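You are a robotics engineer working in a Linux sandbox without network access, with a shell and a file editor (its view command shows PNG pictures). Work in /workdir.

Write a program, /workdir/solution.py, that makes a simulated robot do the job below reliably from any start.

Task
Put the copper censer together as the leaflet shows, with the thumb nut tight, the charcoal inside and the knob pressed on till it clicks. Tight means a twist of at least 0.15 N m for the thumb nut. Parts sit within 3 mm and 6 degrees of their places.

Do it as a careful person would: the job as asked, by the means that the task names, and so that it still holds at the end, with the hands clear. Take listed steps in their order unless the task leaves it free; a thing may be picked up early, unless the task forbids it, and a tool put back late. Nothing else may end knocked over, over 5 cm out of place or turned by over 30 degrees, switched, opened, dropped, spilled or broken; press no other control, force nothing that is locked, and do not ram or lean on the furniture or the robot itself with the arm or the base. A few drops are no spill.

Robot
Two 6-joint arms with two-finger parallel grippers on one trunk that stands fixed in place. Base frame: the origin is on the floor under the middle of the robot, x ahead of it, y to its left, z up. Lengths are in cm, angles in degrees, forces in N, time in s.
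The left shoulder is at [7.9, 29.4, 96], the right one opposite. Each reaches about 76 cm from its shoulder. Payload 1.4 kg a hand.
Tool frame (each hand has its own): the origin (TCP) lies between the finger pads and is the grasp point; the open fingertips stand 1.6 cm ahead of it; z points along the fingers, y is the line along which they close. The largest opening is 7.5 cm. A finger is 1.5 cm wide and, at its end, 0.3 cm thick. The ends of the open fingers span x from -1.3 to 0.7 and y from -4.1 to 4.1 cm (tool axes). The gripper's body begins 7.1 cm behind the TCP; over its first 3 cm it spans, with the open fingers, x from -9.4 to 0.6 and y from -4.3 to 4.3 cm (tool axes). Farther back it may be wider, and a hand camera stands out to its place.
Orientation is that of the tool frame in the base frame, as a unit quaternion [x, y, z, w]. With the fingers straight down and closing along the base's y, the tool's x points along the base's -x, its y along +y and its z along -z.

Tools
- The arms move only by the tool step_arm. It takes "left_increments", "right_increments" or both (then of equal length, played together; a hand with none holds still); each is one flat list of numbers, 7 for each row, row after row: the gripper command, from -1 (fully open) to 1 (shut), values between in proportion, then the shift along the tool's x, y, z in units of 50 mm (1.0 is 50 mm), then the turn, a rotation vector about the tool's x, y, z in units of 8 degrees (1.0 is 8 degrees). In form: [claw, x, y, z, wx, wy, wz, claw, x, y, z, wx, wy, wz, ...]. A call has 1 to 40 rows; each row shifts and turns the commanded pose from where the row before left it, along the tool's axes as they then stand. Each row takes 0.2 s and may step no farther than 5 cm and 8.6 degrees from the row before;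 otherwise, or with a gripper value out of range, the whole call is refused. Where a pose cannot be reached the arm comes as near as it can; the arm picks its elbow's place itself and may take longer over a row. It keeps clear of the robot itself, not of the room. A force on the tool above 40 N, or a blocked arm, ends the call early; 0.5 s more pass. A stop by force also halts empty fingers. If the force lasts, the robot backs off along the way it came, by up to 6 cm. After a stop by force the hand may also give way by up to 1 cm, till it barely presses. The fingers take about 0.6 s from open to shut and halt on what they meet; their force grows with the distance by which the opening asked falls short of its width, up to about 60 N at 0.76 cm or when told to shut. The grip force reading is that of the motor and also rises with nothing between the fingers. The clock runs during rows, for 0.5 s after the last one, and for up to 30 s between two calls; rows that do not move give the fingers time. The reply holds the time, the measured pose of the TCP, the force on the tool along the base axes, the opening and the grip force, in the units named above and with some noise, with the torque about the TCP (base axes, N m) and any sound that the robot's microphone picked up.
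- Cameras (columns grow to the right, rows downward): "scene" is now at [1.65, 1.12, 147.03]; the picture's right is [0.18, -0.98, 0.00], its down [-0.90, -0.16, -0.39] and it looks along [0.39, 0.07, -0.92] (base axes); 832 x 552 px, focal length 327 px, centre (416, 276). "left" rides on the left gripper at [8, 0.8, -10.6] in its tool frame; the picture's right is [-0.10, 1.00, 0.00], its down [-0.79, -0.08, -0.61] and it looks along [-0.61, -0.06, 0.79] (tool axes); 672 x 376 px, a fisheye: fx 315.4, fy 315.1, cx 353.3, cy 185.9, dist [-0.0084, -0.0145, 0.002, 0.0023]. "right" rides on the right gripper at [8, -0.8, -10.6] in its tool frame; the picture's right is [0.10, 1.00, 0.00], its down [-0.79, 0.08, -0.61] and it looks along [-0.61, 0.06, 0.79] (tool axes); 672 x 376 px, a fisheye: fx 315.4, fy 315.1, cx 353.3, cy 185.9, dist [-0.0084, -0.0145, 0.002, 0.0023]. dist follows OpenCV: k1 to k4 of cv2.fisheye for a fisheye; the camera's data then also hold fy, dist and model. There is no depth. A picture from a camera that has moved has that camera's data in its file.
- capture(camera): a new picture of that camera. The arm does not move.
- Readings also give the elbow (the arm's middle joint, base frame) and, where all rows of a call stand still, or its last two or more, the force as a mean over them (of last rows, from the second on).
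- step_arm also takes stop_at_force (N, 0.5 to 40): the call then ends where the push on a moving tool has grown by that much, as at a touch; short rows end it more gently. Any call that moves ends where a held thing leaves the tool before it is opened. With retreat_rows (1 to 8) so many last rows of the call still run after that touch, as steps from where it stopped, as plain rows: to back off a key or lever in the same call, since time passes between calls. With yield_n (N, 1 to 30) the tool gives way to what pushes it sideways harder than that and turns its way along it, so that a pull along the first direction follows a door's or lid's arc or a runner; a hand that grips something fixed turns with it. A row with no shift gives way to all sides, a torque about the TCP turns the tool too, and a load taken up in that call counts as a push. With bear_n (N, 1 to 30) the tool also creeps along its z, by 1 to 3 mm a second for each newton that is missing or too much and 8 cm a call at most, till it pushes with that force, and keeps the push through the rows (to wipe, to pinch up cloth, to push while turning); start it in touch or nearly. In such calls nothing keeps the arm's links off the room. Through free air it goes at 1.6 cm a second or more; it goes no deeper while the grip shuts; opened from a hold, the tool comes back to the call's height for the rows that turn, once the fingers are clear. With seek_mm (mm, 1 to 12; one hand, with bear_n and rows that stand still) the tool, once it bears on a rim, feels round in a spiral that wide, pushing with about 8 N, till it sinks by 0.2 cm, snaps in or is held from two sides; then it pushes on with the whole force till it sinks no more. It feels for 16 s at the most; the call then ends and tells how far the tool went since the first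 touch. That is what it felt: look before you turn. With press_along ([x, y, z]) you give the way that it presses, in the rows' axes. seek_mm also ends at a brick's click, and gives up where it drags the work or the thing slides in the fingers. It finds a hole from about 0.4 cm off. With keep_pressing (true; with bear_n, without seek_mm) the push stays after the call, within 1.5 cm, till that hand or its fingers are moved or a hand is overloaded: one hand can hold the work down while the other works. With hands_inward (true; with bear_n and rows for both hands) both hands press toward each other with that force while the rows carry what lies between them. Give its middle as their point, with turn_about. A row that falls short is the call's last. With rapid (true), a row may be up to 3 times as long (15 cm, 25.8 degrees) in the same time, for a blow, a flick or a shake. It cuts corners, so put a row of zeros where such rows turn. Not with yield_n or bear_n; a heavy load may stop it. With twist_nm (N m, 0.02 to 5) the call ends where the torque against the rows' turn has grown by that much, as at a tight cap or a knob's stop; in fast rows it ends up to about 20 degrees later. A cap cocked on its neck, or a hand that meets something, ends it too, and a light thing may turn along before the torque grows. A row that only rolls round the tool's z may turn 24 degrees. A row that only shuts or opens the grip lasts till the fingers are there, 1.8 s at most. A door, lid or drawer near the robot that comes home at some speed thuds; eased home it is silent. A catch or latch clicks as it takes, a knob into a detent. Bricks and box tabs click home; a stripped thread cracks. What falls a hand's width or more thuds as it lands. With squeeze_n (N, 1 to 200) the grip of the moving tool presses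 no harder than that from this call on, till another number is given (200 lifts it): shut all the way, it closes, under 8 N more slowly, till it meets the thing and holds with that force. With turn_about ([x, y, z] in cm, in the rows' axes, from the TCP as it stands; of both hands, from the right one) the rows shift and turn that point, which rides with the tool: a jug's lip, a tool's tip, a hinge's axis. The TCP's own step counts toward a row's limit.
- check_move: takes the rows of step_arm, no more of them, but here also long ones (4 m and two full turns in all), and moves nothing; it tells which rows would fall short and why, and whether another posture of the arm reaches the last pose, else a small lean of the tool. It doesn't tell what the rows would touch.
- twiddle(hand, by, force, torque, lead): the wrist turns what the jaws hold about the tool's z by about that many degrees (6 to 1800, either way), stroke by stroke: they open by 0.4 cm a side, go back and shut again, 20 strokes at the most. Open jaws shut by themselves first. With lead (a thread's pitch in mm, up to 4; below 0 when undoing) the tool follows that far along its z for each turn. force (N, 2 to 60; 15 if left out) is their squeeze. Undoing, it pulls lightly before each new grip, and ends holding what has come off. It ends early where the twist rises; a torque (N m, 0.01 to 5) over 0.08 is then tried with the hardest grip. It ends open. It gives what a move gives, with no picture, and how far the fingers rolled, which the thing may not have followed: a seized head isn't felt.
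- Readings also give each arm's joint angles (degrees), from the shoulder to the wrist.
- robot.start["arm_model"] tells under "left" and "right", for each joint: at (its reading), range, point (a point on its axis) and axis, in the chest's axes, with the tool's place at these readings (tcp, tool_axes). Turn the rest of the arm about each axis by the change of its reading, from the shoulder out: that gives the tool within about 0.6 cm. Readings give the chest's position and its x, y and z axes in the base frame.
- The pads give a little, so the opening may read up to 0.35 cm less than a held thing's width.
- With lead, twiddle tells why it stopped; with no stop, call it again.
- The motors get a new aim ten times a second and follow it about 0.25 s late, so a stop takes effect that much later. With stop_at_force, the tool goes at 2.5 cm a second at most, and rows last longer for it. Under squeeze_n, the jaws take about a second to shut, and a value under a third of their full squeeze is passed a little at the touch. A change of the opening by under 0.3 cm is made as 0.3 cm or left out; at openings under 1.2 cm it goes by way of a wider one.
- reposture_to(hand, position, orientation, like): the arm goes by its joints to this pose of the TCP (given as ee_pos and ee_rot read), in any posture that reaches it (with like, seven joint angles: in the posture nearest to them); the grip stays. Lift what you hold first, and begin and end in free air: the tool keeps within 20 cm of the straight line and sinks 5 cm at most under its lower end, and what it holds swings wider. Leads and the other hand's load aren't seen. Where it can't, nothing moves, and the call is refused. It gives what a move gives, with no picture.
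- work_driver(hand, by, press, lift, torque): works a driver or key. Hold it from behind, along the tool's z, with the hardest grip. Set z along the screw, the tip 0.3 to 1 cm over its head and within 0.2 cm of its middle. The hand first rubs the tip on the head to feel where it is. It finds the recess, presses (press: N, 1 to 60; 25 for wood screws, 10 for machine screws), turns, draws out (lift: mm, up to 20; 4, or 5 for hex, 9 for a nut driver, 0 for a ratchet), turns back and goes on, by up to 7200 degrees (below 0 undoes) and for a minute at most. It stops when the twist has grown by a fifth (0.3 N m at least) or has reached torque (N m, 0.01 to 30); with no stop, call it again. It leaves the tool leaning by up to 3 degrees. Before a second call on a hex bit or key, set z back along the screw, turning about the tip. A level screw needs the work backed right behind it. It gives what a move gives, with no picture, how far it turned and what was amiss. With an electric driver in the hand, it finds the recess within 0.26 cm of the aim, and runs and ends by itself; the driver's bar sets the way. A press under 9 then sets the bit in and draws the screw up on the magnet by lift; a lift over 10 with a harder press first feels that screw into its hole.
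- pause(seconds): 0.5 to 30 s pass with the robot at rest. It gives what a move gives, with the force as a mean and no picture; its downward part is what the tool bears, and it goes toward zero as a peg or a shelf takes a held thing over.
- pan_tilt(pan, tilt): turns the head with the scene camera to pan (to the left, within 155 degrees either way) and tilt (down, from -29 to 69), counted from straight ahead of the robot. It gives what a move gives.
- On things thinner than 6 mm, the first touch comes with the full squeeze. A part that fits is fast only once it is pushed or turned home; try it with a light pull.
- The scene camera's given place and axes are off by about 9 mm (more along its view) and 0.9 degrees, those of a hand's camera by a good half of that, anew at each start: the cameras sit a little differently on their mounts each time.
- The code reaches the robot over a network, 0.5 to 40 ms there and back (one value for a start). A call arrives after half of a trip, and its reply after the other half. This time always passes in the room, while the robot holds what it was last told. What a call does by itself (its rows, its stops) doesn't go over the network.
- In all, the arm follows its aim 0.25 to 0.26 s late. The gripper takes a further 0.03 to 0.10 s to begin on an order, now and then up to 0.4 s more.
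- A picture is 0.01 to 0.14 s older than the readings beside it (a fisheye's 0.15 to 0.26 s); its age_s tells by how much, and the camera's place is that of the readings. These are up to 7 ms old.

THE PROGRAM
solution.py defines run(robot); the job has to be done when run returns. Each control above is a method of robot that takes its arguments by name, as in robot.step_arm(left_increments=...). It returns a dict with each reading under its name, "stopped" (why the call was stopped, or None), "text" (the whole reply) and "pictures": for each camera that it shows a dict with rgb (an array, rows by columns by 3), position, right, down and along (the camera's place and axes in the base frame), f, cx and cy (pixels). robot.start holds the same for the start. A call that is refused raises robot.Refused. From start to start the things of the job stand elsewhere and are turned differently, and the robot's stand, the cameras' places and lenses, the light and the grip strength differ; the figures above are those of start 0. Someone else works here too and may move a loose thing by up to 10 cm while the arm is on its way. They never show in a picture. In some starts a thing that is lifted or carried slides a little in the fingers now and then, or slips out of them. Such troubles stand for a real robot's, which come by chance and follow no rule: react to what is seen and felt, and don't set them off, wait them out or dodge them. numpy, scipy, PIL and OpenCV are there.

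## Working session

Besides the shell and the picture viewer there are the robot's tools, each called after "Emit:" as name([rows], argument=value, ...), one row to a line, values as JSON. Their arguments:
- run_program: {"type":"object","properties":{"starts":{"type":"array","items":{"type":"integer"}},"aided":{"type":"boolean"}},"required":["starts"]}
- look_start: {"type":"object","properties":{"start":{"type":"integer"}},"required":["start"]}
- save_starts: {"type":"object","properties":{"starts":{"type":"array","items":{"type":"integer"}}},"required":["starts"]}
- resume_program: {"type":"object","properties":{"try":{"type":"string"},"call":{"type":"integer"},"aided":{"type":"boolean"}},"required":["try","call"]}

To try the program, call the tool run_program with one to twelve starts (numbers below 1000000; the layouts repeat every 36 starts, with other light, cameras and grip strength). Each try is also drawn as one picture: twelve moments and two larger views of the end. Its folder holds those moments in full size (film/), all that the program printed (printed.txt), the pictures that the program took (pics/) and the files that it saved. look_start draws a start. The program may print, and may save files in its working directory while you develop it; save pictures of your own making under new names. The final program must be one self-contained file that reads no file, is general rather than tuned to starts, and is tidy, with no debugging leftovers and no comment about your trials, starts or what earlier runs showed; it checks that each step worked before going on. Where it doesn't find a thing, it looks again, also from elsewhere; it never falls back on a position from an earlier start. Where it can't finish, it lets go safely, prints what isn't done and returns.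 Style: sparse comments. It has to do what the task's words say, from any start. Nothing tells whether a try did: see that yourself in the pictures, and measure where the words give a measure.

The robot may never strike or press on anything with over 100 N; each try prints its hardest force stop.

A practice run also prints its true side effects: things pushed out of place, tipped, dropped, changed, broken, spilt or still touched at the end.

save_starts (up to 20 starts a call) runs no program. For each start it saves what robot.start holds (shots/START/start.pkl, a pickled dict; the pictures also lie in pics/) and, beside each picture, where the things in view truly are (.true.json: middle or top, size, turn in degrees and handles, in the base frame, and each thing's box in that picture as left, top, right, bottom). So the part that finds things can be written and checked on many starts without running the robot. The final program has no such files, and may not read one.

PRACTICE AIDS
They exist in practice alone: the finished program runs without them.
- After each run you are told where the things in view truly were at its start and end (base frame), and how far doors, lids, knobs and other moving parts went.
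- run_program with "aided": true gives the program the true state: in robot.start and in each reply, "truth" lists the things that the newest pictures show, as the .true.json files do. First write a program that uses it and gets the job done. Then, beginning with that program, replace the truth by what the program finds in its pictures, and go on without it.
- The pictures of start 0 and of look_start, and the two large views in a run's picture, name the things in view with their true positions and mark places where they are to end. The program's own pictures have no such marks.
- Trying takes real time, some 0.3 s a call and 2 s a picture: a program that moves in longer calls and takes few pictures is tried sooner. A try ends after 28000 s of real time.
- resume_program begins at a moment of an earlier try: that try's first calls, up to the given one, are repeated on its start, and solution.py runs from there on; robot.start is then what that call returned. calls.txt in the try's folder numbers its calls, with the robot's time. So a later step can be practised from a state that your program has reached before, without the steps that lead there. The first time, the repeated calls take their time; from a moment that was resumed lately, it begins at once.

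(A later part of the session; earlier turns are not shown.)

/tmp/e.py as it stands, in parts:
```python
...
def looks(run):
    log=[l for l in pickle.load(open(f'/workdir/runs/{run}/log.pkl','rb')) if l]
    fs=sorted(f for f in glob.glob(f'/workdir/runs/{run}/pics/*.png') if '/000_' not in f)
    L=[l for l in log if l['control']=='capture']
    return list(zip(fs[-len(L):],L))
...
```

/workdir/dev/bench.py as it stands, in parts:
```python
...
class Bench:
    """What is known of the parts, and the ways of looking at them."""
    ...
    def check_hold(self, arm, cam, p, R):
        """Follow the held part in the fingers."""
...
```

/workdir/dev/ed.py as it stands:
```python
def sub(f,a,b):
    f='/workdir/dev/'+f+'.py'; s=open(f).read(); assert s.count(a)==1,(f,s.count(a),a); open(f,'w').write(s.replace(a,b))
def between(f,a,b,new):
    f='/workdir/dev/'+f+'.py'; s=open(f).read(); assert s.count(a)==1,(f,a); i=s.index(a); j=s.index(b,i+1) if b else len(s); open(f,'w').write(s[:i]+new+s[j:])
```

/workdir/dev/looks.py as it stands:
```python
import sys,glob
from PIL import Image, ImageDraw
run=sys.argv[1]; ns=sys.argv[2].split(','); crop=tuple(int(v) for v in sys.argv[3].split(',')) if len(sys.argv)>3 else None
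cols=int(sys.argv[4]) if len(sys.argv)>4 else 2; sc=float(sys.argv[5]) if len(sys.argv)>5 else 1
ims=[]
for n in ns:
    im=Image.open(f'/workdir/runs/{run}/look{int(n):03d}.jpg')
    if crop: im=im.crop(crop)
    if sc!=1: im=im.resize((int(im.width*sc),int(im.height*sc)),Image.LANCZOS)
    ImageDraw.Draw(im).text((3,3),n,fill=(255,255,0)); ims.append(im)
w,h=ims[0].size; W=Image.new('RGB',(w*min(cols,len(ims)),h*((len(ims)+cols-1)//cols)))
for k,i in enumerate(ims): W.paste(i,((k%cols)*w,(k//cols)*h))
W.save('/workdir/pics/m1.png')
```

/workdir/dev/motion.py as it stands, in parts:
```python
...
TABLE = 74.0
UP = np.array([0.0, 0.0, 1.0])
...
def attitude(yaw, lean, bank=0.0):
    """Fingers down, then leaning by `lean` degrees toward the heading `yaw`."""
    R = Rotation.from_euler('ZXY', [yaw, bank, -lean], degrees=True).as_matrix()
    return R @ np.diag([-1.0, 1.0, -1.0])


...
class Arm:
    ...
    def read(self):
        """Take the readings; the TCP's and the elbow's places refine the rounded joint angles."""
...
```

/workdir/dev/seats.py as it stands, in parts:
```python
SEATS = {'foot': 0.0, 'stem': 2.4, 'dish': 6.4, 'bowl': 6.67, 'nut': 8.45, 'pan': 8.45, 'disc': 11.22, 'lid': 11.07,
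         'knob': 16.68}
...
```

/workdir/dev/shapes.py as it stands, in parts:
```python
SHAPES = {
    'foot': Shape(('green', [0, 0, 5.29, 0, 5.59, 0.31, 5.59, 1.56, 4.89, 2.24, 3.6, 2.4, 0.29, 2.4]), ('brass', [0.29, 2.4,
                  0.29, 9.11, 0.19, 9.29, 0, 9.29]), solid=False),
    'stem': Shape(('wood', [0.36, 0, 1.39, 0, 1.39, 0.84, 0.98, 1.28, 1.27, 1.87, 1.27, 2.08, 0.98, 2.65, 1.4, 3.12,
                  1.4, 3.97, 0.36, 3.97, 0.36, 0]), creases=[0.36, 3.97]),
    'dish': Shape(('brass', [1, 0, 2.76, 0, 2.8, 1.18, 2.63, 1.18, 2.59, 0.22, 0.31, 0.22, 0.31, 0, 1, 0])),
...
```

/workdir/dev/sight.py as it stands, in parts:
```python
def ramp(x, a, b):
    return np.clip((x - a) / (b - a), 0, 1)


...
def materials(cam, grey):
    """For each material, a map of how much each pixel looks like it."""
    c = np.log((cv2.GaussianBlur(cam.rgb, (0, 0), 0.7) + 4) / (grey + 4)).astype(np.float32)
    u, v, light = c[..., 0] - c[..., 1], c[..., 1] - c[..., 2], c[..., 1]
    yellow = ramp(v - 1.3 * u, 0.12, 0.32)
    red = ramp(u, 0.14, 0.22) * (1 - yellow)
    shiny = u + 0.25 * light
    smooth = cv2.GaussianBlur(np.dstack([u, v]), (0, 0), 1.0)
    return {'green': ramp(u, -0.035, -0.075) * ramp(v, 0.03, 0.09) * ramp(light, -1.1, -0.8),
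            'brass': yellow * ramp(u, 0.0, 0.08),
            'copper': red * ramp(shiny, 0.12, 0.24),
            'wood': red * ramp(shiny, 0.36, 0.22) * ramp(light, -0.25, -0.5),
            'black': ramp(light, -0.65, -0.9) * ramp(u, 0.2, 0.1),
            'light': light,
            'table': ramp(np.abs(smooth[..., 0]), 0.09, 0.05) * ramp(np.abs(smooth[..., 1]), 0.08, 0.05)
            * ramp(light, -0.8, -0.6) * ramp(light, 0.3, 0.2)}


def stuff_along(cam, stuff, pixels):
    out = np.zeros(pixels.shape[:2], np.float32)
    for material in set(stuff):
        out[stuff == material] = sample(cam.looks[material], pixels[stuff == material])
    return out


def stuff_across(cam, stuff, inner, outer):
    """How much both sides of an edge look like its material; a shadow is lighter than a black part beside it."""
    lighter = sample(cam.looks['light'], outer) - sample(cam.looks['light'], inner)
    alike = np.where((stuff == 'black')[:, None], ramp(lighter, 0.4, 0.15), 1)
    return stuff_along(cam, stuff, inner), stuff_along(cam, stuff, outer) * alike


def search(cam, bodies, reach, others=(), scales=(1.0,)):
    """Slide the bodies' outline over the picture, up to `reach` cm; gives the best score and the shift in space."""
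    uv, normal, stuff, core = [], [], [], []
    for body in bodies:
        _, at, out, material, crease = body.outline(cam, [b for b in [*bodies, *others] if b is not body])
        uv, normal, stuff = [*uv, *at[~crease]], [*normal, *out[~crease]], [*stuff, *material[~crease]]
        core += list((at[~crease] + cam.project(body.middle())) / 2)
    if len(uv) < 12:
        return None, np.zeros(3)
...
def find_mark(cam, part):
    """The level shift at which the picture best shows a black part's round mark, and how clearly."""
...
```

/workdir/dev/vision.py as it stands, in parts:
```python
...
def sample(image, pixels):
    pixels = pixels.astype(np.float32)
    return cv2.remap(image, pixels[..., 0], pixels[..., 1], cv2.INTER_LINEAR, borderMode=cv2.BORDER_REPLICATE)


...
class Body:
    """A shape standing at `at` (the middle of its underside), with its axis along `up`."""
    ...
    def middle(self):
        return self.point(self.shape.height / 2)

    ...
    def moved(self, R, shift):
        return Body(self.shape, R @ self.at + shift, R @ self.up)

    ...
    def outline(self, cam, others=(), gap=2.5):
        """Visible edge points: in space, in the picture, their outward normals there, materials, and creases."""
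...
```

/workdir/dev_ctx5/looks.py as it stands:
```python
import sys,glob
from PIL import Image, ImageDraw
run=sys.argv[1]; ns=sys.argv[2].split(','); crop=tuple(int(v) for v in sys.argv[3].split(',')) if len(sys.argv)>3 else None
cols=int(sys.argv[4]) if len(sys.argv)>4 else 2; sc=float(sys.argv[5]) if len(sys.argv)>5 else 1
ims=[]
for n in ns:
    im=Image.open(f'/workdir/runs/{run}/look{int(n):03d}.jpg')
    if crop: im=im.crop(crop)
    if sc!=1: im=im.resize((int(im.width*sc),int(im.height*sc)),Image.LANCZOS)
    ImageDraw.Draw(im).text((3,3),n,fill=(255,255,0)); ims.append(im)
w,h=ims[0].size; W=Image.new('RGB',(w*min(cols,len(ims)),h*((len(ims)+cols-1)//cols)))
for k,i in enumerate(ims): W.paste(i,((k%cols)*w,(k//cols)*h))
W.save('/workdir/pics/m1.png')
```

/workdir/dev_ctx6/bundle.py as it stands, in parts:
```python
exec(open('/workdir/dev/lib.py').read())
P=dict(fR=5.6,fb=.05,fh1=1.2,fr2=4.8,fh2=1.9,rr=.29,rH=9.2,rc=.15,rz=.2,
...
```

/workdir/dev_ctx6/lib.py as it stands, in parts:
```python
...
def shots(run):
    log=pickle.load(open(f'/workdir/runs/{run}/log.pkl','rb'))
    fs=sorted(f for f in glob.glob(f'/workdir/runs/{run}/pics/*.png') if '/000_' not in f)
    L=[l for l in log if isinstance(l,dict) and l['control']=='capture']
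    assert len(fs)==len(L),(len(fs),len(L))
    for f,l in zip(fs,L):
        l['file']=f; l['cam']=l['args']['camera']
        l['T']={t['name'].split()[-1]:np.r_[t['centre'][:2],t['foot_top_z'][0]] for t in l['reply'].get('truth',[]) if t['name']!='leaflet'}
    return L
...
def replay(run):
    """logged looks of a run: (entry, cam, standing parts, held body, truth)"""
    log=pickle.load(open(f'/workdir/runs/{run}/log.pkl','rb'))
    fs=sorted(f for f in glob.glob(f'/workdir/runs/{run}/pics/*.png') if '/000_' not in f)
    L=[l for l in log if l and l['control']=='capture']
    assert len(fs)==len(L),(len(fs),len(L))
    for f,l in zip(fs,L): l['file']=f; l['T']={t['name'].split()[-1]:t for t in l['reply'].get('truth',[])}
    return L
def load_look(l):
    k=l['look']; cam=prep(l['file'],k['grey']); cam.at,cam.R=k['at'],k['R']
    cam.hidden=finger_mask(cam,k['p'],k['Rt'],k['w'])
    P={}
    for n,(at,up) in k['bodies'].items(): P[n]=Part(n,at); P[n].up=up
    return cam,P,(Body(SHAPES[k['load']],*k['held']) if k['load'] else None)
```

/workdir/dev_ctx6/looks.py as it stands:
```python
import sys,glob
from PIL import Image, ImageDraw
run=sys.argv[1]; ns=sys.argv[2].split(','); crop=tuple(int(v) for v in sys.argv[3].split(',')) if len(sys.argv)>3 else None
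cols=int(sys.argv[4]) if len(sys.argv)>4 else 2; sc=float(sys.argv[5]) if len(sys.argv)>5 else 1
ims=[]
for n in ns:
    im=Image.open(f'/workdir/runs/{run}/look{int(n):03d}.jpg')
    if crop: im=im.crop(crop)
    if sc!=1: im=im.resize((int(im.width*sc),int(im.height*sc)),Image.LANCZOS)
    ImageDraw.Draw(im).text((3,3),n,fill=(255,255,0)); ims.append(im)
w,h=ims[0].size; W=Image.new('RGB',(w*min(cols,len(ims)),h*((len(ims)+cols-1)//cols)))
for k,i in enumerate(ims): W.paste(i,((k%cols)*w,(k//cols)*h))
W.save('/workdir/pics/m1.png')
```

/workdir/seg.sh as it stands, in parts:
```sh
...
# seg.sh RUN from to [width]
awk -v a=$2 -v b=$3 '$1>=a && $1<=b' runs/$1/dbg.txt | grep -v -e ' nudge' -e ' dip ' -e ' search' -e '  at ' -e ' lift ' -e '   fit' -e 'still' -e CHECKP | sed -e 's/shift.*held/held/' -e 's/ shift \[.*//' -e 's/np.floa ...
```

```bash
cd /workdir && grep -e ' SET' -e 'SITS pan' -e 'SITS disc' -e ' mark' -e 'PICK pan' -e 'PICK disc' runs/032_start166/dbg.txt | sed -e 's/np.float64//g' -e 's/ rel .*//' -e 's/array//' | cut -c1-150 | head -50
```

```text
418 PICK pan (15, 0, (26.00186730293694), (42.91276385871056), ([34.61, -3.4 , 82.45])) right
446    SET [0. 0.] -> [0.63 0.57] gap 0.25 -0.75 TRUE pan off [0.1 0. ] z 0.11 tilt 2
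452    SET [-0.25 -0.23] -> [0.16 0.23] gap 0.25 -0.39 TRUE pan off [-0.6 -0.6] z 0.71 tilt 2
460    SET [-0.3 -0.3] -> [-0.11 -0.02] gap 0.25 0.48 TRUE pan off [-0.8 -0.8] z 1.51 tilt 2
465    SET [-0.26 -0.29] -> [-0.06 -0.05] gap 0.25 0.46 TRUE pan off [-0.8 -0.8] z 1.51 tilt 2
469    SET [-0.23 -0.27] -> [-0.06 -0.04] gap 0.25 0.48 TRUE pan off [-0.8 -0.8] z 1.51 tilt 1
473    SET [-0.21 -0.26] -> [-0.08 -0.07] gap 0.25 0.48 TRUE pan off [-0.8 -0.8] z 1.51 tilt 1
479    SET [-0.17 -0.23] -> [-0.05 -0.04] gap 0.25 0.45 TRUE pan off [-0.7 -0.8] z 1.41 tilt 2
484    SET [-0.16 -0.21] -> [-0.05 -0.04] gap 0.25 0.45 TRUE pan off [-0.7 -0.8] z 1.32 tilt 4
489    SET [-0.14 -0.2 ] -> [-0.15 -0.03] gap 0.25 0.4 TRUE pan off [-0.8 -0.8] z 1.32 tilt 6
495    SET [-0.08 -0.19] -> [0.24 0.38] gap 0.25 -0.42 TRUE pan off [-0.7 -0.6] z 0.82 tilt 6
501    SET [-0.17 -0.3 ] -> [0.59 0.57] gap 0.25 -0.45 TRUE pan off [-1.  -0.9] z 1.32 tilt 5
510    SET [-0.3 -0.3] -> [-0.77 -0.75] gap 0.25 1.27 TRUE pan off [-1.5 -1.5] z 2.21 tilt 4
528 PICK pan (15, 0, (24.51948368498697), (43.02831024418233), ([34.54, -3.36, 82.45])) right
553    SET [0. 0.] -> [0.32 0.32] gap 0.25 -0.33 TRUE pan off [0.1 0. ] z 0.21 tilt 0
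561    SET [-0.13 -0.13] -> [-0.13 -0.17] gap 0.25 -0.13 TRUE pan off [-0.4 -0.5] z 0.51 tilt 1
566    SET [-0.08 -0.06] -> [-0.04  0.04] gap 0.25 -0.02 TRUE pan off [-0.3 -0.3] z 0.61 tilt 1
572    mark [-0.24 -0.2   0.  ] 0.9992897
572    SITS pan (([-0.24, -0.2 ,  0.  ]), 0.0) TRUE pan off [-0.2 -0.3] z 0.01 tilt 0
575    mark [-0.2  -0.16  0.  ] 0.9512189
575    SITS pan (([-0.2 , -0.16,  0.  ]), 0.0) TRUE pan off [-0.2 -0.3] z 0.01 tilt 0
575 PICK pan (15, 0, (43.02831024418233), (43.02831024418233), ([34.54, -3.36, 82.45])) right
604    SET [0. 0.] -> [-0.02  0.05] gap 0.25 -0.04 TRUE pan off [0.1 0.1] z 0.32 tilt 1
611    mark [0.12 0.2  0.  ] 0.99980235
611    SITS pan (([0.12, 0.2 , 0.  ]), 0.0) TRUE pan off [0.1 0.1] z 0.01 tilt 0
614    mark [0.16 0.22 0.  ] 0.97556806
614    SITS pan (([0.16, 0.22, 0.  ]), 0.0) TRUE pan off [0.1 0.1] z 0.01 tilt 0
614 PICK pan (15, 0, (43.02831024418233), (43.02831024418233), ([34.54, -3.36, 82.45])) right
643    SET [0. 0.] -> [0.54 0.57] gap 0.25 -0.54 TRUE pan off [ 0.  -0.1] z 0.32 tilt 1
652    SET [-0.22 -0.23] -> [-0.02 -0.01] gap 0.25 0.05 TRUE pan off [-0.5 -0.6] z 0.82 tilt 2
660    mark [-0.3  -0.22  0.  ] 0.9991252
660    SITS pan (([-0.3 , -0.22,  0.  ]), 0.0) TRUE pan off [-0.3 -0.2] z 0.01 tilt 0
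663    mark [-0.26 -0.16  0.  ] 0.98068076
663    SITS pan (([-0.26, -0.16,  0.  ]), 0.0) TRUE pan off [-0.3 -0.2] z 0.01 tilt 0
663 PICK pan (15, 0, (43.02831024418233), (43.02831024418233), ([34.54, -3.36, 82.45])) right
690    SET [0. 0.] -> [-0.05  0.03] gap 0.25 -0.33 TRUE pan off [0.1 0. ] z 0.11 tilt 1
698    mark [0.08 0.1  0.  ] 0.99955225
698    SITS pan (([0.08, 0.1 , 0.  ]), 0.0) TRUE pan off [0.1 0. ] z 0.01 tilt 0
698 PICK disc (15, 0, (1.6135694595137764), (42.59803358496789), ([34.8 , -3.52, 85.22])) right
724    SET [0. 0.] -> [0.07 0.08] gap 0.25 0.07 TRUE disc off [0.2 0.1] z 0.34 tilt 3
733    SET [-0.03 -0.03] -> [-0.12 -0.08] gap 0.25 0.12 TRUE disc off [ 0.  -0.1] z 0.44 tilt 3
741    SET [ 0.02 -0.  ] -> [0.07 0.09] gap 0.25 0.02 TRUE disc off [0.1 0.1] z 0.34 tilt 3
749    SET [-0.01 -0.04] -> [-0.02  0.09] gap 0.25 0.08 TRUE disc off [0.1 0. ] z 0.44 tilt 3
756    mark [0.1  0.08 0.  ] 0.8110087
756    SITS disc (([0.1 , 0.08, 0.  ]), 0.0) TRUE disc off [0.1 0.1] z -0.06 tilt 0
```

```bash
cd /workdir && awk '$1>=432 && $1<=475' runs/032_start166/dbg.txt | grep -e nudge -e ' dip' -e SET -e over -e hold | cut -c1-150
```

```text
433    hold 1.0 [ 0.04  0.04 -0.02] [ 0.7  -0.04 -0.18]
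436    hold 0.4 [ 0.01 -0.01 -0.03] [-0.45 -0.1   0.12]
436    hold again 0.49 [-0.41  0.04  0.41] [-3.55 -0.68  1.05]
439    hold 0.34 [ 0.01  0.   -0.01] [-0.2   0.07  0.05]
439    hold again 0.4 [-0.36  0.03  0.38] [-2.2   0.23  0.63]
439    over [-0.05  0.17  0.23]
440       nudge [-0.83  0.45] -> [-0.33  0.09] stiff [1.08 0.87]
441       nudge [-0.33  0.  ] -> [-0.22  0.33] stiff [1.02 0.87]
442       nudge [-0.22  0.33] -> [0.18 0.18] stiff [1.07 0.93]
443       nudge [0.18 0.18] -> [ 0.03 -0.07] stiff [1.08 0.9 ]
444       dip -0.17879050210277114 aim-q 1.2873386125311335 sag -0.036886665208607894 play 1.6323815473334693
446    hold 0.54 [-0.02 -0.01  0.13] [ 1.82  0.8  -0.46]
446    hold again 0.66 [-0.61  0.04  0.74] [-1.64  0.56  0.47]
446    SET [0. 0.] -> [0.63 0.57] gap 0.25 -0.75 TRUE pan off [0.1 0. ] z 0.11 tilt 2 rel 332 base yaw -28
447       dip 0.09860213358179237 aim-q -1.596092797807124 sag -0.036886665208607894 play 1.6498537300373393
448       nudge [ 2.77 -0.23] -> [-0.11  0.1 ] stiff [1.04 0.87]
449       dip -0.07801575445115816 aim-q 1.4407914457866546 sag -0.036886665208607894 play 1.5952306918381154
452    hold 0.46 [-0. -0. -0.] [ 0.76 -0.37 -0.22]
452    hold again 0.59 [-0.26  0.02  0.27] [-0.68 -0.82  0.21]
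452    SET [-0.25 -0.23] -> [0.16 0.23] gap 0.25 -0.39 TRUE pan off [-0.6 -0.6] z 0.71 tilt 2 rel 332 base yaw -28
453       dip 0.1145618591641977 aim-q -1.5426643494743466 sag -0.036886665208607894 play 1.6115538804905505
454       nudge [1.49 0.  ] -> [0.08 0.18] stiff [1.06 0.87]
455       nudge [0.   0.18] -> [0.1  0.21] stiff [1.06 0.92]
456       nudge [0.   0.21] -> [ 0.11 -0.01] stiff [1.06 0.92]
457       dip 0.4201126304872389 aim-q 2.218536874660902 sag -0.036886665208607894 play 1.5803468573760602
458       dip 0.41256982909530393 aim-q 2.3663488821227894 sag -0.036886665208607894 play 1.5801144528077142
460    hold 0.36 [-0.03 -0.02 -0.01] [ 0.98  0.63 -0.3 ]
460    hold again 0.41 [ 0.36 -0.06 -0.42] [ 3.35  1.87 -0.94]
460    SET [-0.3 -0.3] -> [-0.11 -0.02] gap 0.25 0.48 TRUE pan off [-0.8 -0.8] z 1.51 tilt 2 rel 331 base yaw -28
461       dip -0.03995997607617596 aim-q -1.721509478665613 sag -0.036886665208607894 play 1.5851550354403976
462       nudge [0.   0.19] -> [0.07 0.02] stiff [1.06 0.93]
463       dip 0.4472538738205145 aim-q 2.2632270444021323 sag -0.036886665208607894 play 1.580913452034526
465    hold 0.41 [-0.01  0.01 -0.02] [ 0.09 -0.2  -0.03]
465    hold again 0.44 [-0.27  0.04  0.23] [-1.86  0.05  0.59]
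465    SET [-0.26 -0.29] -> [-0.06 -0.05] gap 0.25 0.46 TRUE pan off [-0.8 -0.8] z 1.51 tilt 2 rel 331 base yaw -28
466       dip 0.18124782339462797 aim-q -1.3672641821619251 sag -0.036886665208607894 play 1.5866214353277477
467       dip 0.4719014795256413 aim-q 2.290406680343761 sag -0.036886665208607894 play 1.580695092397714
469    hold 0.39 [ 0.02 -0.02 -0.03] [ 0.15  0.4  -0.05]
469    hold again 0.4 [ 0.17 -0.03 -0.19] [ 1.44 -0.22 -0.4 ]
469    SET [-0.23 -0.27] -> [-0.06 -0.04] gap 0.25 0.48 TRUE pan off [-0.8 -0.8] z 1.51 tilt 1 rel 331 base yaw -28
470       dip 0.04115625987027727 aim-q -1.5510274674380184 sag -0.036886665208607894 play 1.5852623316809946
471       dip 0.4691524690588693 aim-q 2.2832119482668745 sag -0.036886665208607894 play 1.5808148094265555
473    hold 0.4 [-0.   -0.01 -0.02] [ 0.31  0.17 -0.09]
473    hold again 0.42 [-0.26  0.01  0.25] [-1.26  0.77  0.39]
473    SET [-0.21 -0.26] -> [-0.08 -0.07] gap 0.25 0.48 TRUE pan off [-0.8 -0.8] z 1.51 tilt 1 rel 331 base yaw -28
474       dip 0.0996012319600652 aim-q -1.4965054374915994 sag -0.036886665208607894 play 1.5860209109509933
475       nudge [-0.17  0.  ] -> [-0.05  0.09] stiff [1.04 0.93]
```

```bash
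cd /workdir && python3 dev/looks.py 032_start166 433,436,439,446 380,150,980,650 2 && echo ok
```

```text
ok
```

View /workdir/pics/m1.png

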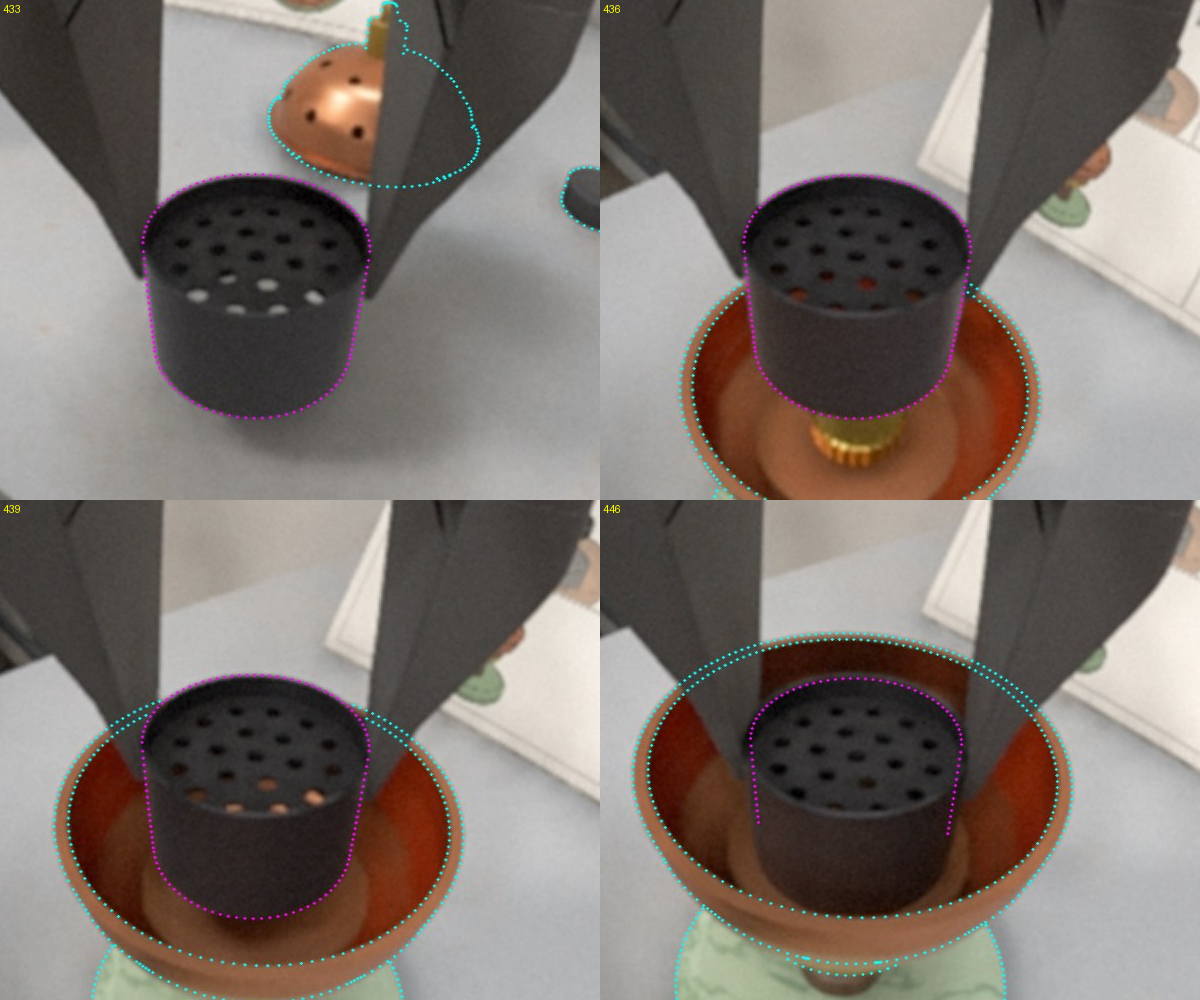

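```bash
cd /workdir && cat > dev/t9.py <<'E'
exec(open('/workdir/dev/lib.py').read())
for run,ns in (('032_start166',(439,446)),('032_start168',(420,)),('032_start165',(380,)),('032_start156',(487,)),('032_start159',(556,576))):
  L=[l for l in replay(run) if 'look' in l]
  for n in ns:
    l=min(L,key=lambda l:abs(l['n']-n)); cam,P,held=load_look(l); name=l['look']['load'] or ('disc' if '159' in run else 'pan')
    b=held or P[name]; T=l['T'][name]; b=Body(b.shape,np.array(T['centre'])-UP*b.shape.height/2+np.r_[P['bowl'].at[:2]-l['T']['bowl']['centre'][:2],0]) if n!=439 else b
    X,uv,nr,st,cr=b.outline(cam,[p for m,p in P.items() if m!=name],14)
    c = np.log((cv2.GaussianBlur(cam.rgb, (0, 0), 0.7) + 4) / (l['look']['grey'] + 4)).astype(np.float32); u=c[...,0]-c[...,1]
    print(run,l['n'],name)
    for nm,im in (('u',u),('L',c[...,1].copy())):
        for s in (-3,3): print('  ',nm,s,' '.join(f'{v:5.2f}' for v in sample(im,(uv+s*nr)[None])[0]))
E
python3 dev/t9.py | cut -c1-170
```

```text
032_start166 439 pan
   u -3  0.26  0.30  0.31  0.30  0.31  0.22  0.24  0.25  0.28  0.29  0.09  0.05  0.09  0.08  0.08  0.02  0.06  0.00  0.05  0.02  0.19  0.09  0.04  0.20  0.22  0.23  0.27 
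   u 3  0.86  0.80  0.67  0.65  0.66  0.72  0.63  0.57  0.61  0.93  0.06  0.06  0.12  0.01  0.00  0.00  0.01  0.00  0.00  0.00  0.07  0.06  0.06  0.74  0.74  0.79  1.22  
   L -3 -2.27 -2.46 -2.39 -2.29 -2.21 -1.85 -2.05 -2.03 -2.12 -2.19 -2.32 -2.43 -2.42 -2.39 -2.36 -2.19 -2.57 -2.46 -2.83 -2.60 -2.66 -2.78 -3.13 -1.81 -1.89 -1.83 -1.87 
   L 3 -2.56 -2.23 -1.89 -1.66 -1.66 -1.95 -1.79 -1.50 -1.82 -2.74 -1.44 -1.48 -0.48 -0.18 -0.21 -0.17 -0.18 -0.16 -0.14 -0.11 -0.65 -1.52 -1.71 -1.98 -1.94 -1.97 -2.59 -
032_start166 446 pan
   u -3  0.72  0.58  0.63  0.68  0.42  0.44  0.48  0.57  0.07  0.06  0.12  0.09  0.09  0.04  0.10  0.08  0.11  0.08  0.09  0.09  0.06  0.38  0.30  0.23  0.13  0.05  0.60 
   u 3  0.50  0.54  0.56  0.66  0.58  0.54  0.52  0.52  0.07  0.09  0.73  0.73  0.89  0.87  0.88  1.06  0.89  0.96  0.63  0.09  0.11  0.59  0.60  0.61  0.40  0.09  0.62  
   L -3 -2.85 -2.88 -2.87 -2.70 -1.95 -2.00 -2.15 -2.44 -2.10 -2.32 -2.31 -2.13 -2.07 -1.93 -2.06 -2.15 -2.19 -2.51 -2.63 -2.71 -3.26 -1.92 -1.91 -1.94 -1.88 -2.22 -2.67 
   L 3 -1.22 -1.75 -1.78 -1.89 -1.55 -1.47 -1.46 -1.32 -1.50 -1.51 -2.28 -1.98 -2.36 -2.63 -2.86 -3.06 -2.63 -2.75 -2.67 -1.63 -1.83 -1.68 -1.76 -1.88 -1.87 -1.83 -1.72 -
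032_start168 418 pan
   u -3  0.50  0.61  0.69  0.73  0.37  0.33  0.42  0.65  0.08  0.03 -0.06 -0.00  0.04  0.03  0.08 -0.01  0.01  0.01 -0.00 -0.10  0.20  0.03  0.25  0.29  0.24  0.22  0.03 
   u 3  0.56  0.57  0.87  0.66  0.71  0.61  0.61  0.54  0.08  0.07  0.04  0.03  0.07  0.03 -0.01  0.00 -0.01  0.00  0.10  0.04  0.06  0.08  0.60  0.64  0.60  0.30  0.09  
   L -3 -1.44 -3.45 -3.05 -2.81 -2.15 -2.48 -2.81 -2.15 -2.20 -2.49 -2.61 -2.59 -2.47 -2.27 -2.28 -2.25 -2.75 -2.58 -3.04 -2.93 -2.95 -2.48 -1.93 -2.01 -1.95 -1.94 -1.83 
   L 3 -1.24 -1.25 -2.84 -1.74 -2.05 -2.17 -1.53 -1.33 -1.63 -1.57 -2.08 -2.17 -2.25 -2.14 -1.99 -2.18 -2.60 -2.49 -2.65 -2.74 -2.19 -2.44 -1.75 -1.79 -1.62 -1.51 -1.88 -
032_start165 381 pan
   u -3  0.39  0.47  0.53  0.35  0.37  0.32  0.03  0.03  0.03  0.08  0.08  0.07  0.07  0.04  0.10  0.11  0.12  0.06  0.31  0.33  0.34  0.34  0.06  0.45  0.47  0.34  0.27 
   u 3  0.52  0.70  0.96  0.61  0.57  0.60  0.04  1.01  1.04  1.16  1.10  1.17  1.18  1.09  1.15  1.21  0.08  0.08  0.59  0.60  0.62  0.11  0.13  1.06  1.05  0.61  0.04  
   L -3 -2.74 -2.40 -2.18 -1.80 -2.02 -2.42 -2.25 -2.48 -2.39 -2.38 -2.02 -2.07 -2.24 -2.27 -2.50 -2.73 -2.76 -2.37 -1.74 -1.76 -1.77 -1.93 -2.11 -2.01 -2.05 -1.92 -2.08 
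   L 3 -1.23 -1.66 -1.57 -1.32 -1.25 -1.49 -1.36 -1.85 -1.89 -1.89 -1.96 -2.42 -2.74 -2.75 -2.92 -3.11 -1.59 -1.65 -1.31 -1.30 -1.24 -1.83 -1.96 -1.62 -1.63 -1.61 -1.67 -
032_start156 487 panTraceback (most recent call last):
  File "/workdir/dev/t9.py", line 11, in <module>
    for s in (-3,3): print('  ',nm,s,' '.join(f'{v:5.2f}' for v in sample(im,(uv+s*nr)[None])[0]))
                                                                   ~~~~~~^^^^^^^^^^^^^^^^^^^^
  File "vision.py", line 44, in sample
cv2.error: OpenCV(4.12.0) /io/opencv/modules/imgproc/src/imgwarp.cpp:1703: error: (-215:Assertion failed) !_map1.empty() in function 'remap'
```

```bash
cd /workdir && python3 - <<'E'
exec(open('/workdir/dev/ed.py').read())
between('sight',"def stuff_across(","def search(",'''def stuff_across(cam, stuff, inner, outer):
    """How much both sides of an edge look like its material.

    A shadow is lighter than a black part beside it, and copper is redder than a black part that mirrors it."""
    (dark, light), (tint, red) = ([sample(cam.looks[key], side) for side in (inner, outer)] for key in ('light', 'red'))
    black = (stuff == 'black')[:, None]
    mirroring = black * ramp(dark, -1.2, -1.6) * ramp(tint, 0.6, 0.45) * ramp(red - tint, 0.08, 0.2)
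    alike = np.where(black, ramp(light - dark, 0.4, 0.15), 1)
    return np.maximum(stuff_along(cam, stuff, inner), mirroring), stuff_along(cam, stuff, outer) * alike


''')
sub('sight',"            'light': light,\n","            'light': light, 'red': u,\n")
E
cat > dev/t10.py <<'E'
exec(open('/workdir/dev/lib.py').read())
from multiprocessing import Pool
class A: pass
names=sys.argv[2].split(',')
def one(run):
    global dbg
    rows=[]; a=None; last=None
    for l in replay(run.split('/')[-1]):
        k=l.get('look')
        if not k: continue
        n=k['load']
        if n!=last: a=None; cnt=0
        last=n
        if n not in names or n not in l['T']: continue
        cnt+=1
        if cnt>7: continue
        cam,P,held=load_look(l); p,R=k['p'],k['Rt']
        if a is None: a=A(); a.hold=held.moved(R.T,-R.T@p); h0=a.hold
        b=A(); b.standing=lambda: list(P.values()); out=[]
        dbg=lambda *x: out.append(x[1])
        Bench.check_hold(b,a,cam,p,R); h=a.hold.moved(R,p); T=l['T']
        ref='bowl' if 'bowl' in T and SEATS[n]>8 else 'foot'
        if ref not in T or ref not in k['seen'] or np.linalg.norm((h.at-P[ref].at)[:2])>2: continue
        W=attitude(np.degrees(np.arctan2(*(h.at-cam.at)[1::-1])),0)*[-1,1,-1]
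        e=lambda h: ((h.middle()-T[n]['centre'])-np.r_[(P[ref].at[:2]-T[ref]['centre'][:2]),0])@W
        rows.append((run[-12:],l['n'],n,out,e(h),e(h0.moved(R,p)),np.degrees(np.arccos(h.up[2])).round(1),T[n]['tilt'],h.at[2]-TABLE-SEATS[n]))
    return rows
rows=sum(Pool(2).map(one,sorted(glob.glob('/workdir/runs/'+sys.argv[1]))),[])
pickle.dump(rows,open('/tmp/rows.pkl','wb'))
for n in names:
    r=[x for x in rows if x[2]==n]; E=np.array([x[4] for x in r]); E0=np.array([x[5] for x in r]); s=np.array([x[3][0] for x in r])
    print(n,len(r),'err',E.mean(0),E.std(0),'first hold',E0.mean(0),E0.std(0),'share pct',np.percentile(s,[0,10,50]))
    for x in r:
        if np.linalg.norm(x[4])>0.35: print('   ',*x)
E
time python3 dev/t10.py '03[12]_start*' pan,disc
```

```text
pan 335 err [ 0.02 -0.02 -0.14] [0.19 0.05 0.39] first hold [ 0.01 -0.01 -0.04] [0.07 0.05 0.06] share pct [0.   0.05 0.83]
    032_start168 425 pan [np.float64(0.45), np.float64(0.49)] [0.09 0.06 0.43] [0.08 0.05 0.09] 3.0 2 0.9491522795078176
    032_start168 433 pan [np.float64(0.13), np.float64(0.18)] [0.06 0.   0.46] [ 0.04 -0.01  0.12] 4.6 4 2.0793324986163277
    032_start168 440 pan [np.float64(0.07), np.float64(0.14)] [0.08 0.01 0.43] [ 0.07 -0.01  0.08] 4.1 3 2.048101638039885
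    032_start168 555 pan [np.float64(0.95)] [-0.33 -0.04  0.19] [ 0.   -0.05 -0.03] 2.1 1 0.30110577064047916
    032_start168 628 pan [np.float64(0.52), np.float64(0.51)] [ 0.33 -0.01 -0.19] [ 0.15  0.04 -0.04] 2.1 0 4.822376046865376
    032_start168 631 pan [np.float64(0.25), np.float64(0.44)] [ 0.83  0.03 -0.23] [ 0.15 -0.01 -0.06] 2.1 1 1.385151172623896
    032_start168 636 pan [np.float64(0.12), np.float64(0.18)] [ 0.8   0.03 -0.23] [ 0.12 -0.01 -0.04] 1.6 0 -0.21183966603596716
    032_start168 640 pan [np.float64(0.05), np.float64(0.06)] [ 0.8   0.05 -0.28] [ 0.12  0.01 -0.1 ] 1.6 0 0.1353129748786337
    032_start168 659 pan [np.float64(0.41), np.float64(0.48)] [ 0.43  0.04 -0.08] [ 0.1  -0.09 -0.06] 8.0 1 1.3463315973965884
    032_start168 725 pan [np.float64(0.28), np.float64(0.56)] [-0.52  0.02 -2.35] [-0.04 -0.05  0.05] 2.6 2 -1.9370007243608107
    032_start168 733 pan [np.float64(0.1), np.float64(0.37)] [-0.44  0.03 -2.4 ] [ 0.04 -0.05  0.  ] 2.9 2 -1.6862215246529608
    032_start168 795 pan [np.float64(0.2), np.float64(0.41)] [ 0.08 -0.24 -0.24] [ 0.07 -0.08 -0.08] 13.0 1 -0.08677269674221222
    032_start168 800 pan [np.float64(0.52), np.float64(0.86)] [ 0.33 -0.06 -0.73] [ 0.1   0.01 -0.06] 7.7 0 -0.3996550472608611
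    032_start168 919 pan [np.float64(0.11), np.float64(0.45)] [ 0.11 -0.29 -1.19] [-0.02 -0.06 -0.03] 2.2 1 4.125244868224986
    032_start168 922 pan [np.float64(0.31), np.float64(0.62)] [ 1.14 -0.   -2.11] [-0.04  0.01 -0.01] 14.2 1 -1.0465149210384048
    032_start168 929 pan [np.float64(0.52), np.float64(0.58)] [ 1.18 -0.03 -2.13] [-0.03  0.02  0.04] 14.2 1 -1.9618088403734468
    032_start168 936 pan [np.float64(0.04), np.float64(0.13)] [ 1.17 -0.08 -2.2 ] [-0.02 -0.04 -0.02] 13.6 0 -1.7440829079113875
    032_start168 944 pan [np.float64(0.27), np.float64(0.47)] [ 1.02 -0.11 -1.8 ] [-0.06 -0.05 -0.03] 3.6 1 -0.2781055619166004
    032_start168 953 pan [np.float64(0.4), np.float64(0.55)] [ 0.96 -0.12 -1.88] [-0.01 -0.01  0.05] 9.8 1 -1.042334248037573
    032_start168 1445 pan [np.float64(0.23), np.float64(0.93)] [ 0.03  0.21 -2.15] [-0.02  0.05 -0.06] 1.6 1 -1.7353499062530595
    032_start168 1454 pan [np.float64(0.44), np.float64(0.97)] [ 0.06  0.14 -0.41] [-0.04  0.08 -0.04] 1.1 1 0.10355663030923168
    032_start168 1460 pan [np.float64(1.0)] [ 0.19  0.04 -0.3 ] [ 0.06  0.05 -0.02] 2.6 1 -0.08068939521603724
    032_start168 1498 pan [np.float64(0.81)] [ 0.3   0.08 -0.22] [ 0.16  0.14 -0.02] 0.7 1 6.19378638457977
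    032_start168 1501 pan [np.float64(0.78)] [ 0.22  0.05 -0.27] [ 0.09  0.11 -0.07] 0.5 1 0.9475435661923264
    032_start168 1563 pan [np.float64(0.07), np.float64(0.42)] [-0.84 -0.27 -3.14] [ 0.09  0.03 -0.18] 20.1 1 -1.2267284226921156
    032_start168 1566 pan [np.float64(0.18), np.float64(0.59)] [-0.07 -0.04 -1.81] [ 0.12  0.09 -0.13] 18.0 0 3.582460813488627
    032_start168 1569 pan [np.float64(0.34), np.float64(0.99)] [ 0.03 -0.01 -0.39] [ 0.11  0.   -0.21] 0.8 1 1.524143798179356
    032_start168 1577 pan [np.float64(0.98)] [ 0.42  0.02 -0.24] [ 0.14 -0.01 -0.11] 1.0 0 -0.22844809106348052
    032_start168 1583 pan [np.float64(0.92)] [ 0.37  0.07 -0.27] [ 0.08  0.08 -0.17] 1.0 1 0.14256153207907474
disc 113 err [-0.1  -0.    0.11] [0.45 0.06 0.48] first hold [ 0.01 -0.   -0.06] [0.08 0.05 0.06] share pct [0.   0.4  0.91]
    031_start114 513 disc [np.float64(0.0), np.float64(0.97)] [0.   0.01 0.4 ] [ 0.05 -0.05 -0.09] 12.8 0 0.35461277906604316
    031_start114 516 disc [np.float64(0.38), np.float64(0.69)] [ 0.34 -0.03 -0.27] [-0.13 -0.08 -0.07] 2.2 2 0.8682153625598641
    031_start122 471 disc [np.float64(0.72), np.float64(0.94)] [0.08 0.12 0.33] [ 0.13 -0.02 -0.15] 14.7 1 0.3933670860590279
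    031_start128 490 disc [np.float64(0.62), np.float64(0.94)] [0.13 0.17 0.36] [ 0.06  0.01 -0.08] 15.9 0 0.32924803060021013
    031_start128 494 disc [np.float64(0.65), np.float64(0.88)] [ 0.36 -0.05 -0.17] [-0.06 -0.05 -0.01] 2.3 1 0.8718497260906712
    031_start128 501 disc [np.float64(0.83)] [ 0.48  0.06 -0.22] [ 0.04  0.06 -0.11] 4.2 0 -0.2819031835827861
    031_start128 505 disc [np.float64(0.81)] [ 0.41 -0.02 -0.25] [-0.02 -0.01 -0.13] 2.4 2 1.4910357730978898
    032_start159 522 disc [np.float64(0.58), np.float64(1.0)] [-0.15 -0.04  0.5 ] [-0.08 -0.06 -0.02] 15.7 0 0.46388780783858685
    032_start159 530 disc [np.float64(0.0), np.float64(0.0)] [0.   0.02 0.44] [ 0.06 -0.01 -0.08] 16.9 0 0.4046432061782337
    032_start159 546 disc [np.float64(0.13), np.float64(0.94)] [0.13 0.12 0.39] [ 0.05 -0.09 -0.13] 10.6 1 0.4427205116308368
    032_start163 457 disc [np.float64(0.66), np.float64(1.0)] [-0.18 -0.01  0.42] [-0.03  0.01 -0.05] 14.2 2 0.48245945101017007
    032_start168 1636 disc [np.float64(0.22), np.float64(0.84)] [-1.88  0.07  0.48] [ 0.05  0.09 -0.02] 16.5 1 4.143916076302771
    032_start168 1639 disc [np.float64(0.0), np.float64(0.0)] [-1.86  0.02  0.4 ] [ 0.07  0.05 -0.11] 16.8 2 1.267103584005751
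    032_start168 1642 disc [np.float64(0.0), np.float64(0.0)] [-1.8   0.    0.44] [ 0.12  0.03 -0.08] 17.0 2 1.2052045187764815
    032_start168 1658 disc [np.float64(0.0), np.float64(0.0)] [-1.93  0.06  0.39] [-0.01  0.06 -0.13] 17.0 0 0.35713920768684027
    032_start168 1763 disc [np.float64(0.62), np.float64(0.8)] [-1.41 -0.08  2.4 ] [ 0.07  0.04 -0.08] 11.3 2 5.855723748306046
    032_start168 1766 disc [np.float64(1.0)] [-1.38 -0.05  2.43] [ 0.1   0.07 -0.06] 11.4 2 3.8790613051850453
    032_start168 1773 disc [np.float64(0.97)] [-1.39  0.03  2.44] [ 0.04  0.13 -0.09] 13.3 3 2.4967522025984135
    032_start168 1780 disc [np.float64(1.0)] [-1.42 -0.02  2.46] [ 0.03  0.03 -0.05] 13.1 0 2.412770355752441
    032_start170 531 disc [np.float64(1.0)] [-0.35 -0.05  0.08] [ 0.03 -0.   -0.09] 8.4 1 0.7230181142416807
    032_start170 536 disc [np.float64(0.88)] [-0.38  0.    0.07] [-0.    0.01 -0.11] 8.1 1 0.5153997013684926
    032_start170 541 disc [np.float64(0.97)] [-0.32 -0.1   0.14] [ 0.07 -0.09 -0.04] 8.2 1 0.6899408235083921
real	0m54.049s
user	1m0.976s
sys	0m1.276s
```

```bash
cd /workdir && cat > dev/t11.py <<'E'
exec(open('/workdir/dev/lib.py').read())
ST={}
for run in sorted(glob.glob('/workdir/runs/'+sys.argv[1])):
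    log=pickle.load(open(run+'/log.pkl','rb')); last=None; ep=[]; eps=[]
    for l in log:
        k=l and l.get('look')
        if not k: continue
        n=k['load']; T={t['name'].split()[-1]:t for t in l['reply'].get('truth',[])}
        if n!=last: ep=[]; eps.append((n,ep)); h0=None
        last=n
        if not n or n not in T: continue
        p,R=k['p'],k['Rt']; h=Body(SHAPES[n],*k['held'])
        if h0 is None: h0=h.moved(R.T,-R.T@p)
        refs=[m for m in k['seen'] if m in T]
        if not refs: continue
        m=min(refs,key=lambda m:np.linalg.norm(k['bodies'][m][0]-h.at))
        d=np.r_[k['bodies'][m][0][:2]-T[m]['centre'][:2],0]
        f=h0.moved(R,p); tl=lambda b: np.degrees(np.arccos(min(b.up[2],1)))
        near=np.linalg.norm((k['bodies'][m][0]-h.at)[:2])<1.5
        ep.append((l['n'],(T[n]['centre']+d-f.middle())@R,(T[n]['centre']+d-h.middle())@R,tl(f),tl(h),T[n]['tilt'],near))
    for n,ep in eps:
        e=[x for x in ep if x[-1]][:2]
        if not e: continue
        ST.setdefault(n,[]).append(np.r_[e[-1][1],e[-1][2],e[-1][3]-e[-1][5],e[-1][4]-e[-1][5]])
        if np.linalg.norm(e[-1][1])>0.3 or abs(e[-1][3]-e[-1][5])>4: print(run[-12:],n,*[f'{x[0]} first{x[1]} now{x[2]} tilt {x[3]:.0f} {x[4]:.0f} {x[5]};' for x in e[-1:]])
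for n,v in ST.items(): v=np.array(v); print(n,len(v),np.median(v,0),'mad',1.5*np.median(np.abs(v-np.median(v,0)),0))
E
python3 dev/t11.py '03[012]_start*' | cut -c1-200
```

```text
030_start101 bowl 180 first[ 0.07  0.2  -0.33] now[ 0.03  0.16 -0.33] tilt 3 2 3;
030_start111 bowl 114 first[ 0.2   0.27 -0.32] now[ 0.21  0.26 -0.34] tilt 0 1 1;
030_start115 bowl 260 first[ 0.24  0.23 -0.2 ] now[ 0.24  0.22 -0.18] tilt 1 1 1;
031_start110 bowl 157 first[-0.25 -0.15 -0.18] now[-0.17 -0.1  -0.05] tilt 3 1 2;
031_start113 bowl 170 first[ 0.3   0.33 -0.35] now[ 0.22  0.27 -0.29] tilt 0 1 1;
031_start114 lid 546 first[-0.25  0.33  0.1 ] now[-0.27  0.33  0.13] tilt 1 1 0;
031_start117 knob 731 first[ 0.   -0.36  0.04] now[-0.05 -0.37  0.12] tilt 2 1 3;
031_start119 bowl 159 first[ 0.31 -0.27 -0.73] now[ 0.37  0.45 -0.3 ] tilt 5 2 5;
031_start121 lid 600 first[-0.48 -0.04  0.23] now[-0.5  -0.03  0.24] tilt 1 1 2;
031_start122 lid 510 first[-0.4   0.18  0.18] now[-0.42  0.18  0.19] tilt 0 0 1;
031_start124 bowl 170 first[ 0.58 -0.3  -0.53] now[ 0.25  0.54 -0.55] tilt 5 0 3;
032_start156 pan 447 first[-0.   -0.03  0.32] now[-0.   -0.03  0.32] tilt 0 0 1;
032_start162 bowl 160 first[ 0.05  0.34 -0.18] now[ 0.01  0.24 -0.08] tilt 0 1 2;
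032_start163 disc 452 first[ 0.3  -0.02 -0.16] now[ 0.29 -0.03 -0.14] tilt 1 1 1;
032_start165 bowl 153 first[-0.15  0.16 -0.25] now[-0.18  0.07 -0.18] tilt 1 1 1;
032_start168 lid 1851 first[ 0.01 -0.03  0.57] now[-0.26 -0.03  0.11] tilt 1 1 2;
stem 30 [-0.08 -0.01  0.11 -0.1  -0.02  0.12 -0.67 -0.69] mad [0.06 0.07 0.05 0.05 0.07 0.05 0.37 0.22]
dish 30 [ 0.03 -0.02 -0.01 -0.07 -0.03  0.19 -0.2  -0.17] mad [0.06 0.03 0.07 0.06 0.04 0.08 0.7  0.5 ]
bowl 30 [-0.03  0.04 -0.14 -0.05  0.03 -0.15 -0.38 -0.45] mad [0.11 0.14 0.13 0.12 0.15 0.16 0.37 0.3 ]
nut 30 [ 0.06  0.02 -0.12  0.05  0.01 -0.1  -0.31  0.52] mad [0.06 0.04 0.07 0.06 0.05 0.07 0.47 0.83]
pan 66 [-0.    0.   -0.03 -0.04  0.01  0.01 -0.13 -0.13] mad [0.08 0.06 0.05 0.05 0.06 0.05 0.71 0.88]
disc 29 [ 0.03  0.02 -0.08  0.02  0.01 -0.07 -0.15  0.04] mad [0.07 0.07 0.06 0.11 0.07 0.06 0.81 0.98]
lid 23 [ 0.01  0.02  0.02  0.01  0.02  0.05 -0.04 -0.05] mad [0.08 0.12 0.08 0.12 0.12 0.08 0.9  0.65]
knob 21 [-0.02  0.09  0.03 -0.07  0.09  0.09 -1.4  -1.04] mad [0.09 0.06 0.06 0.1  0.07 0.05 0.55 0.7 ]
```

```bash
cd /workdir && cat > dev/t12.py <<'E'
exec(open('/workdir/dev/lib.py').read())
E={'pan':[],'disc':[]}
for run in sorted(glob.glob('/workdir/runs/'+sys.argv[1])):
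  ns={int(x.split()[0]):x.split()[2] for x in open(run+'/dbg.txt') if 'SITS pan' in x or 'SITS disc' in x}
  for l in replay(run.split('/')[-1]):
    if l['n'] in ns and 'look' in l:
        n=ns[l['n']]; cam,P,held=load_look(l)
        if n not in l['T'] or n not in P: continue
        tr=np.subtract(l['T'][n]['centre'][:2],l['T']['bowl']['centre'][:2])
        b=Body(P[n].shape,np.r_[P['bowl'].at[:2],TABLE+SEATS[n]])
        s,c=find_mark(cam,b); W=attitude(np.degrees(np.arctan2(*(b.at-cam.at)[1::-1])),0)[:2,:2]*[-1,1]
        e=(s[:2]-tr)@W; dz=l['T'][n]['centre'][2]-b.middle()[2]
        if np.linalg.norm(e)>.2 or c<.65: print(run[-12:],l['n'],n,tr,round(dz,2),l['T'][n]['tilt'],'err',e,round(c,2))
        else: E[n].append(e)
for n,v in E.items(): print(n,len(v),np.mean(v,0),np.std(v,0))
E
python3 dev/t12.py '03[12]_start*'
```

```text
031_start119 634 disc [ 0.2 -0.1] 2.54 1 err [0.17 0.19] 0.16
031_start119 637 disc [-2.6  0.7] 3.44 16 err [2.35 0.71] 0.18
031_start121 478 pan [-0.3 -0.1] 0.01 0 err [ 0.25 -0.06] 0.97
032_start159 552 disc [-0.4 -0.8] -0.06 0 err [1.09 0.4 ] 0.4
032_start159 556 disc [-0.4 -0.8] -0.06 0 err [ 0.64 -0.15] 0.48
032_start163 427 pan [0.2 0.2] 0.01 0 err [-0.85  0.03] 1.0
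032_start163 464 disc [0.1 0.1] -0.06 0 err [-0.28  0.04] 0.82
032_start165 424 pan [-0.3 -0.2] 0.01 0 err [ 0.3  -0.07] 0.99
032_start165 662 pan [-0.3 -0.3] 0.01 0 err [ 0.2  -0.05] 1.0
032_start165 665 pan [-0.3 -0.3] 0.01 0 err [ 0.3  -0.05] 0.99
032_start168 606 pan [-0.3 -0.2] 0.01 0 err [0.41 0.42] 0.4
032_start168 609 pan [-0.3 -0.2] 0.01 0 err [ 0.7 -0.3] 0.96
032_start168 686 pan [-0.3 -0.1] 0.01 0 err [-0.01 -0.12] 0.17
032_start168 689 pan [-0.3 -0.1] 0.01 0 err [ 0.33 -0.67] 0.35
032_start168 765 pan [-0.2 -0.2] 0.01 0 err [ 0.8  -0.01] 0.87
032_start168 769 pan [-0.2 -0.2] 0.01 0 err [0.02 0.33] 0.27
032_start168 856 pan [-0.3 -0.1] 0.01 0 err [0.54 0.05] 1.0
032_start168 859 pan [-0.3 -0.1] 0.01 0 err [0.64 0.02] 0.11
032_start168 1093 pan [-0.2 -0.2] 0.01 0 err [ 0.79 -0.03] 0.6
032_start168 1096 pan [-0.2 -0.2] 0.01 0 err [ 0.4 -0.3] 0.29
032_start168 1132 pan [0.1 0.2] 0.01 0 err [-0.51  0.07] 0.04
032_start168 1136 pan [0.1 0.2] 0.01 0 err [-0.34  0.44] 0.8
032_start168 1199 pan [-0.2 -0.1] 0.01 0 err [-0.   -0.33] 0.19
032_start168 1203 pan [-0.2 -0.1] 0.01 0 err [ 0.73 -0.11] 0.27
032_start168 1406 pan [-0.2 -0.2] 0.01 0 err [ 0.56 -0.17] 0.67
032_start168 1409 pan [-0.2 -0.2] 0.01 0 err [ 0.02 -0.04] 0.6
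032_start168 1475 pan [-0.3 -0.2] 0.01 0 err [ 0.43 -0.42] 0.99
032_start168 1478 pan [-0.3 -0.2] 0.01 0 err [0.2  0.48] 0.37
032_start168 1543 pan [-0.3 -0.3] 0.01 0 err [ 0.47 -0.35] 1.0
032_start168 1547 pan [-0.3 -0.3] 0.01 0 err [0.71 0.11] 0.5
032_start168 1589 pan [0.1 0. ] 0.01 0 err [-0.24  0.18] 0.38
032_start168 1797 disc [-0.1  0. ] -0.06 0 err [0.51 0.04] 0.46
pan 62 [ 0.06 -0.01] [0.05 0.05]
disc 30 [0.02 0.02] [0.05 0.04]
```

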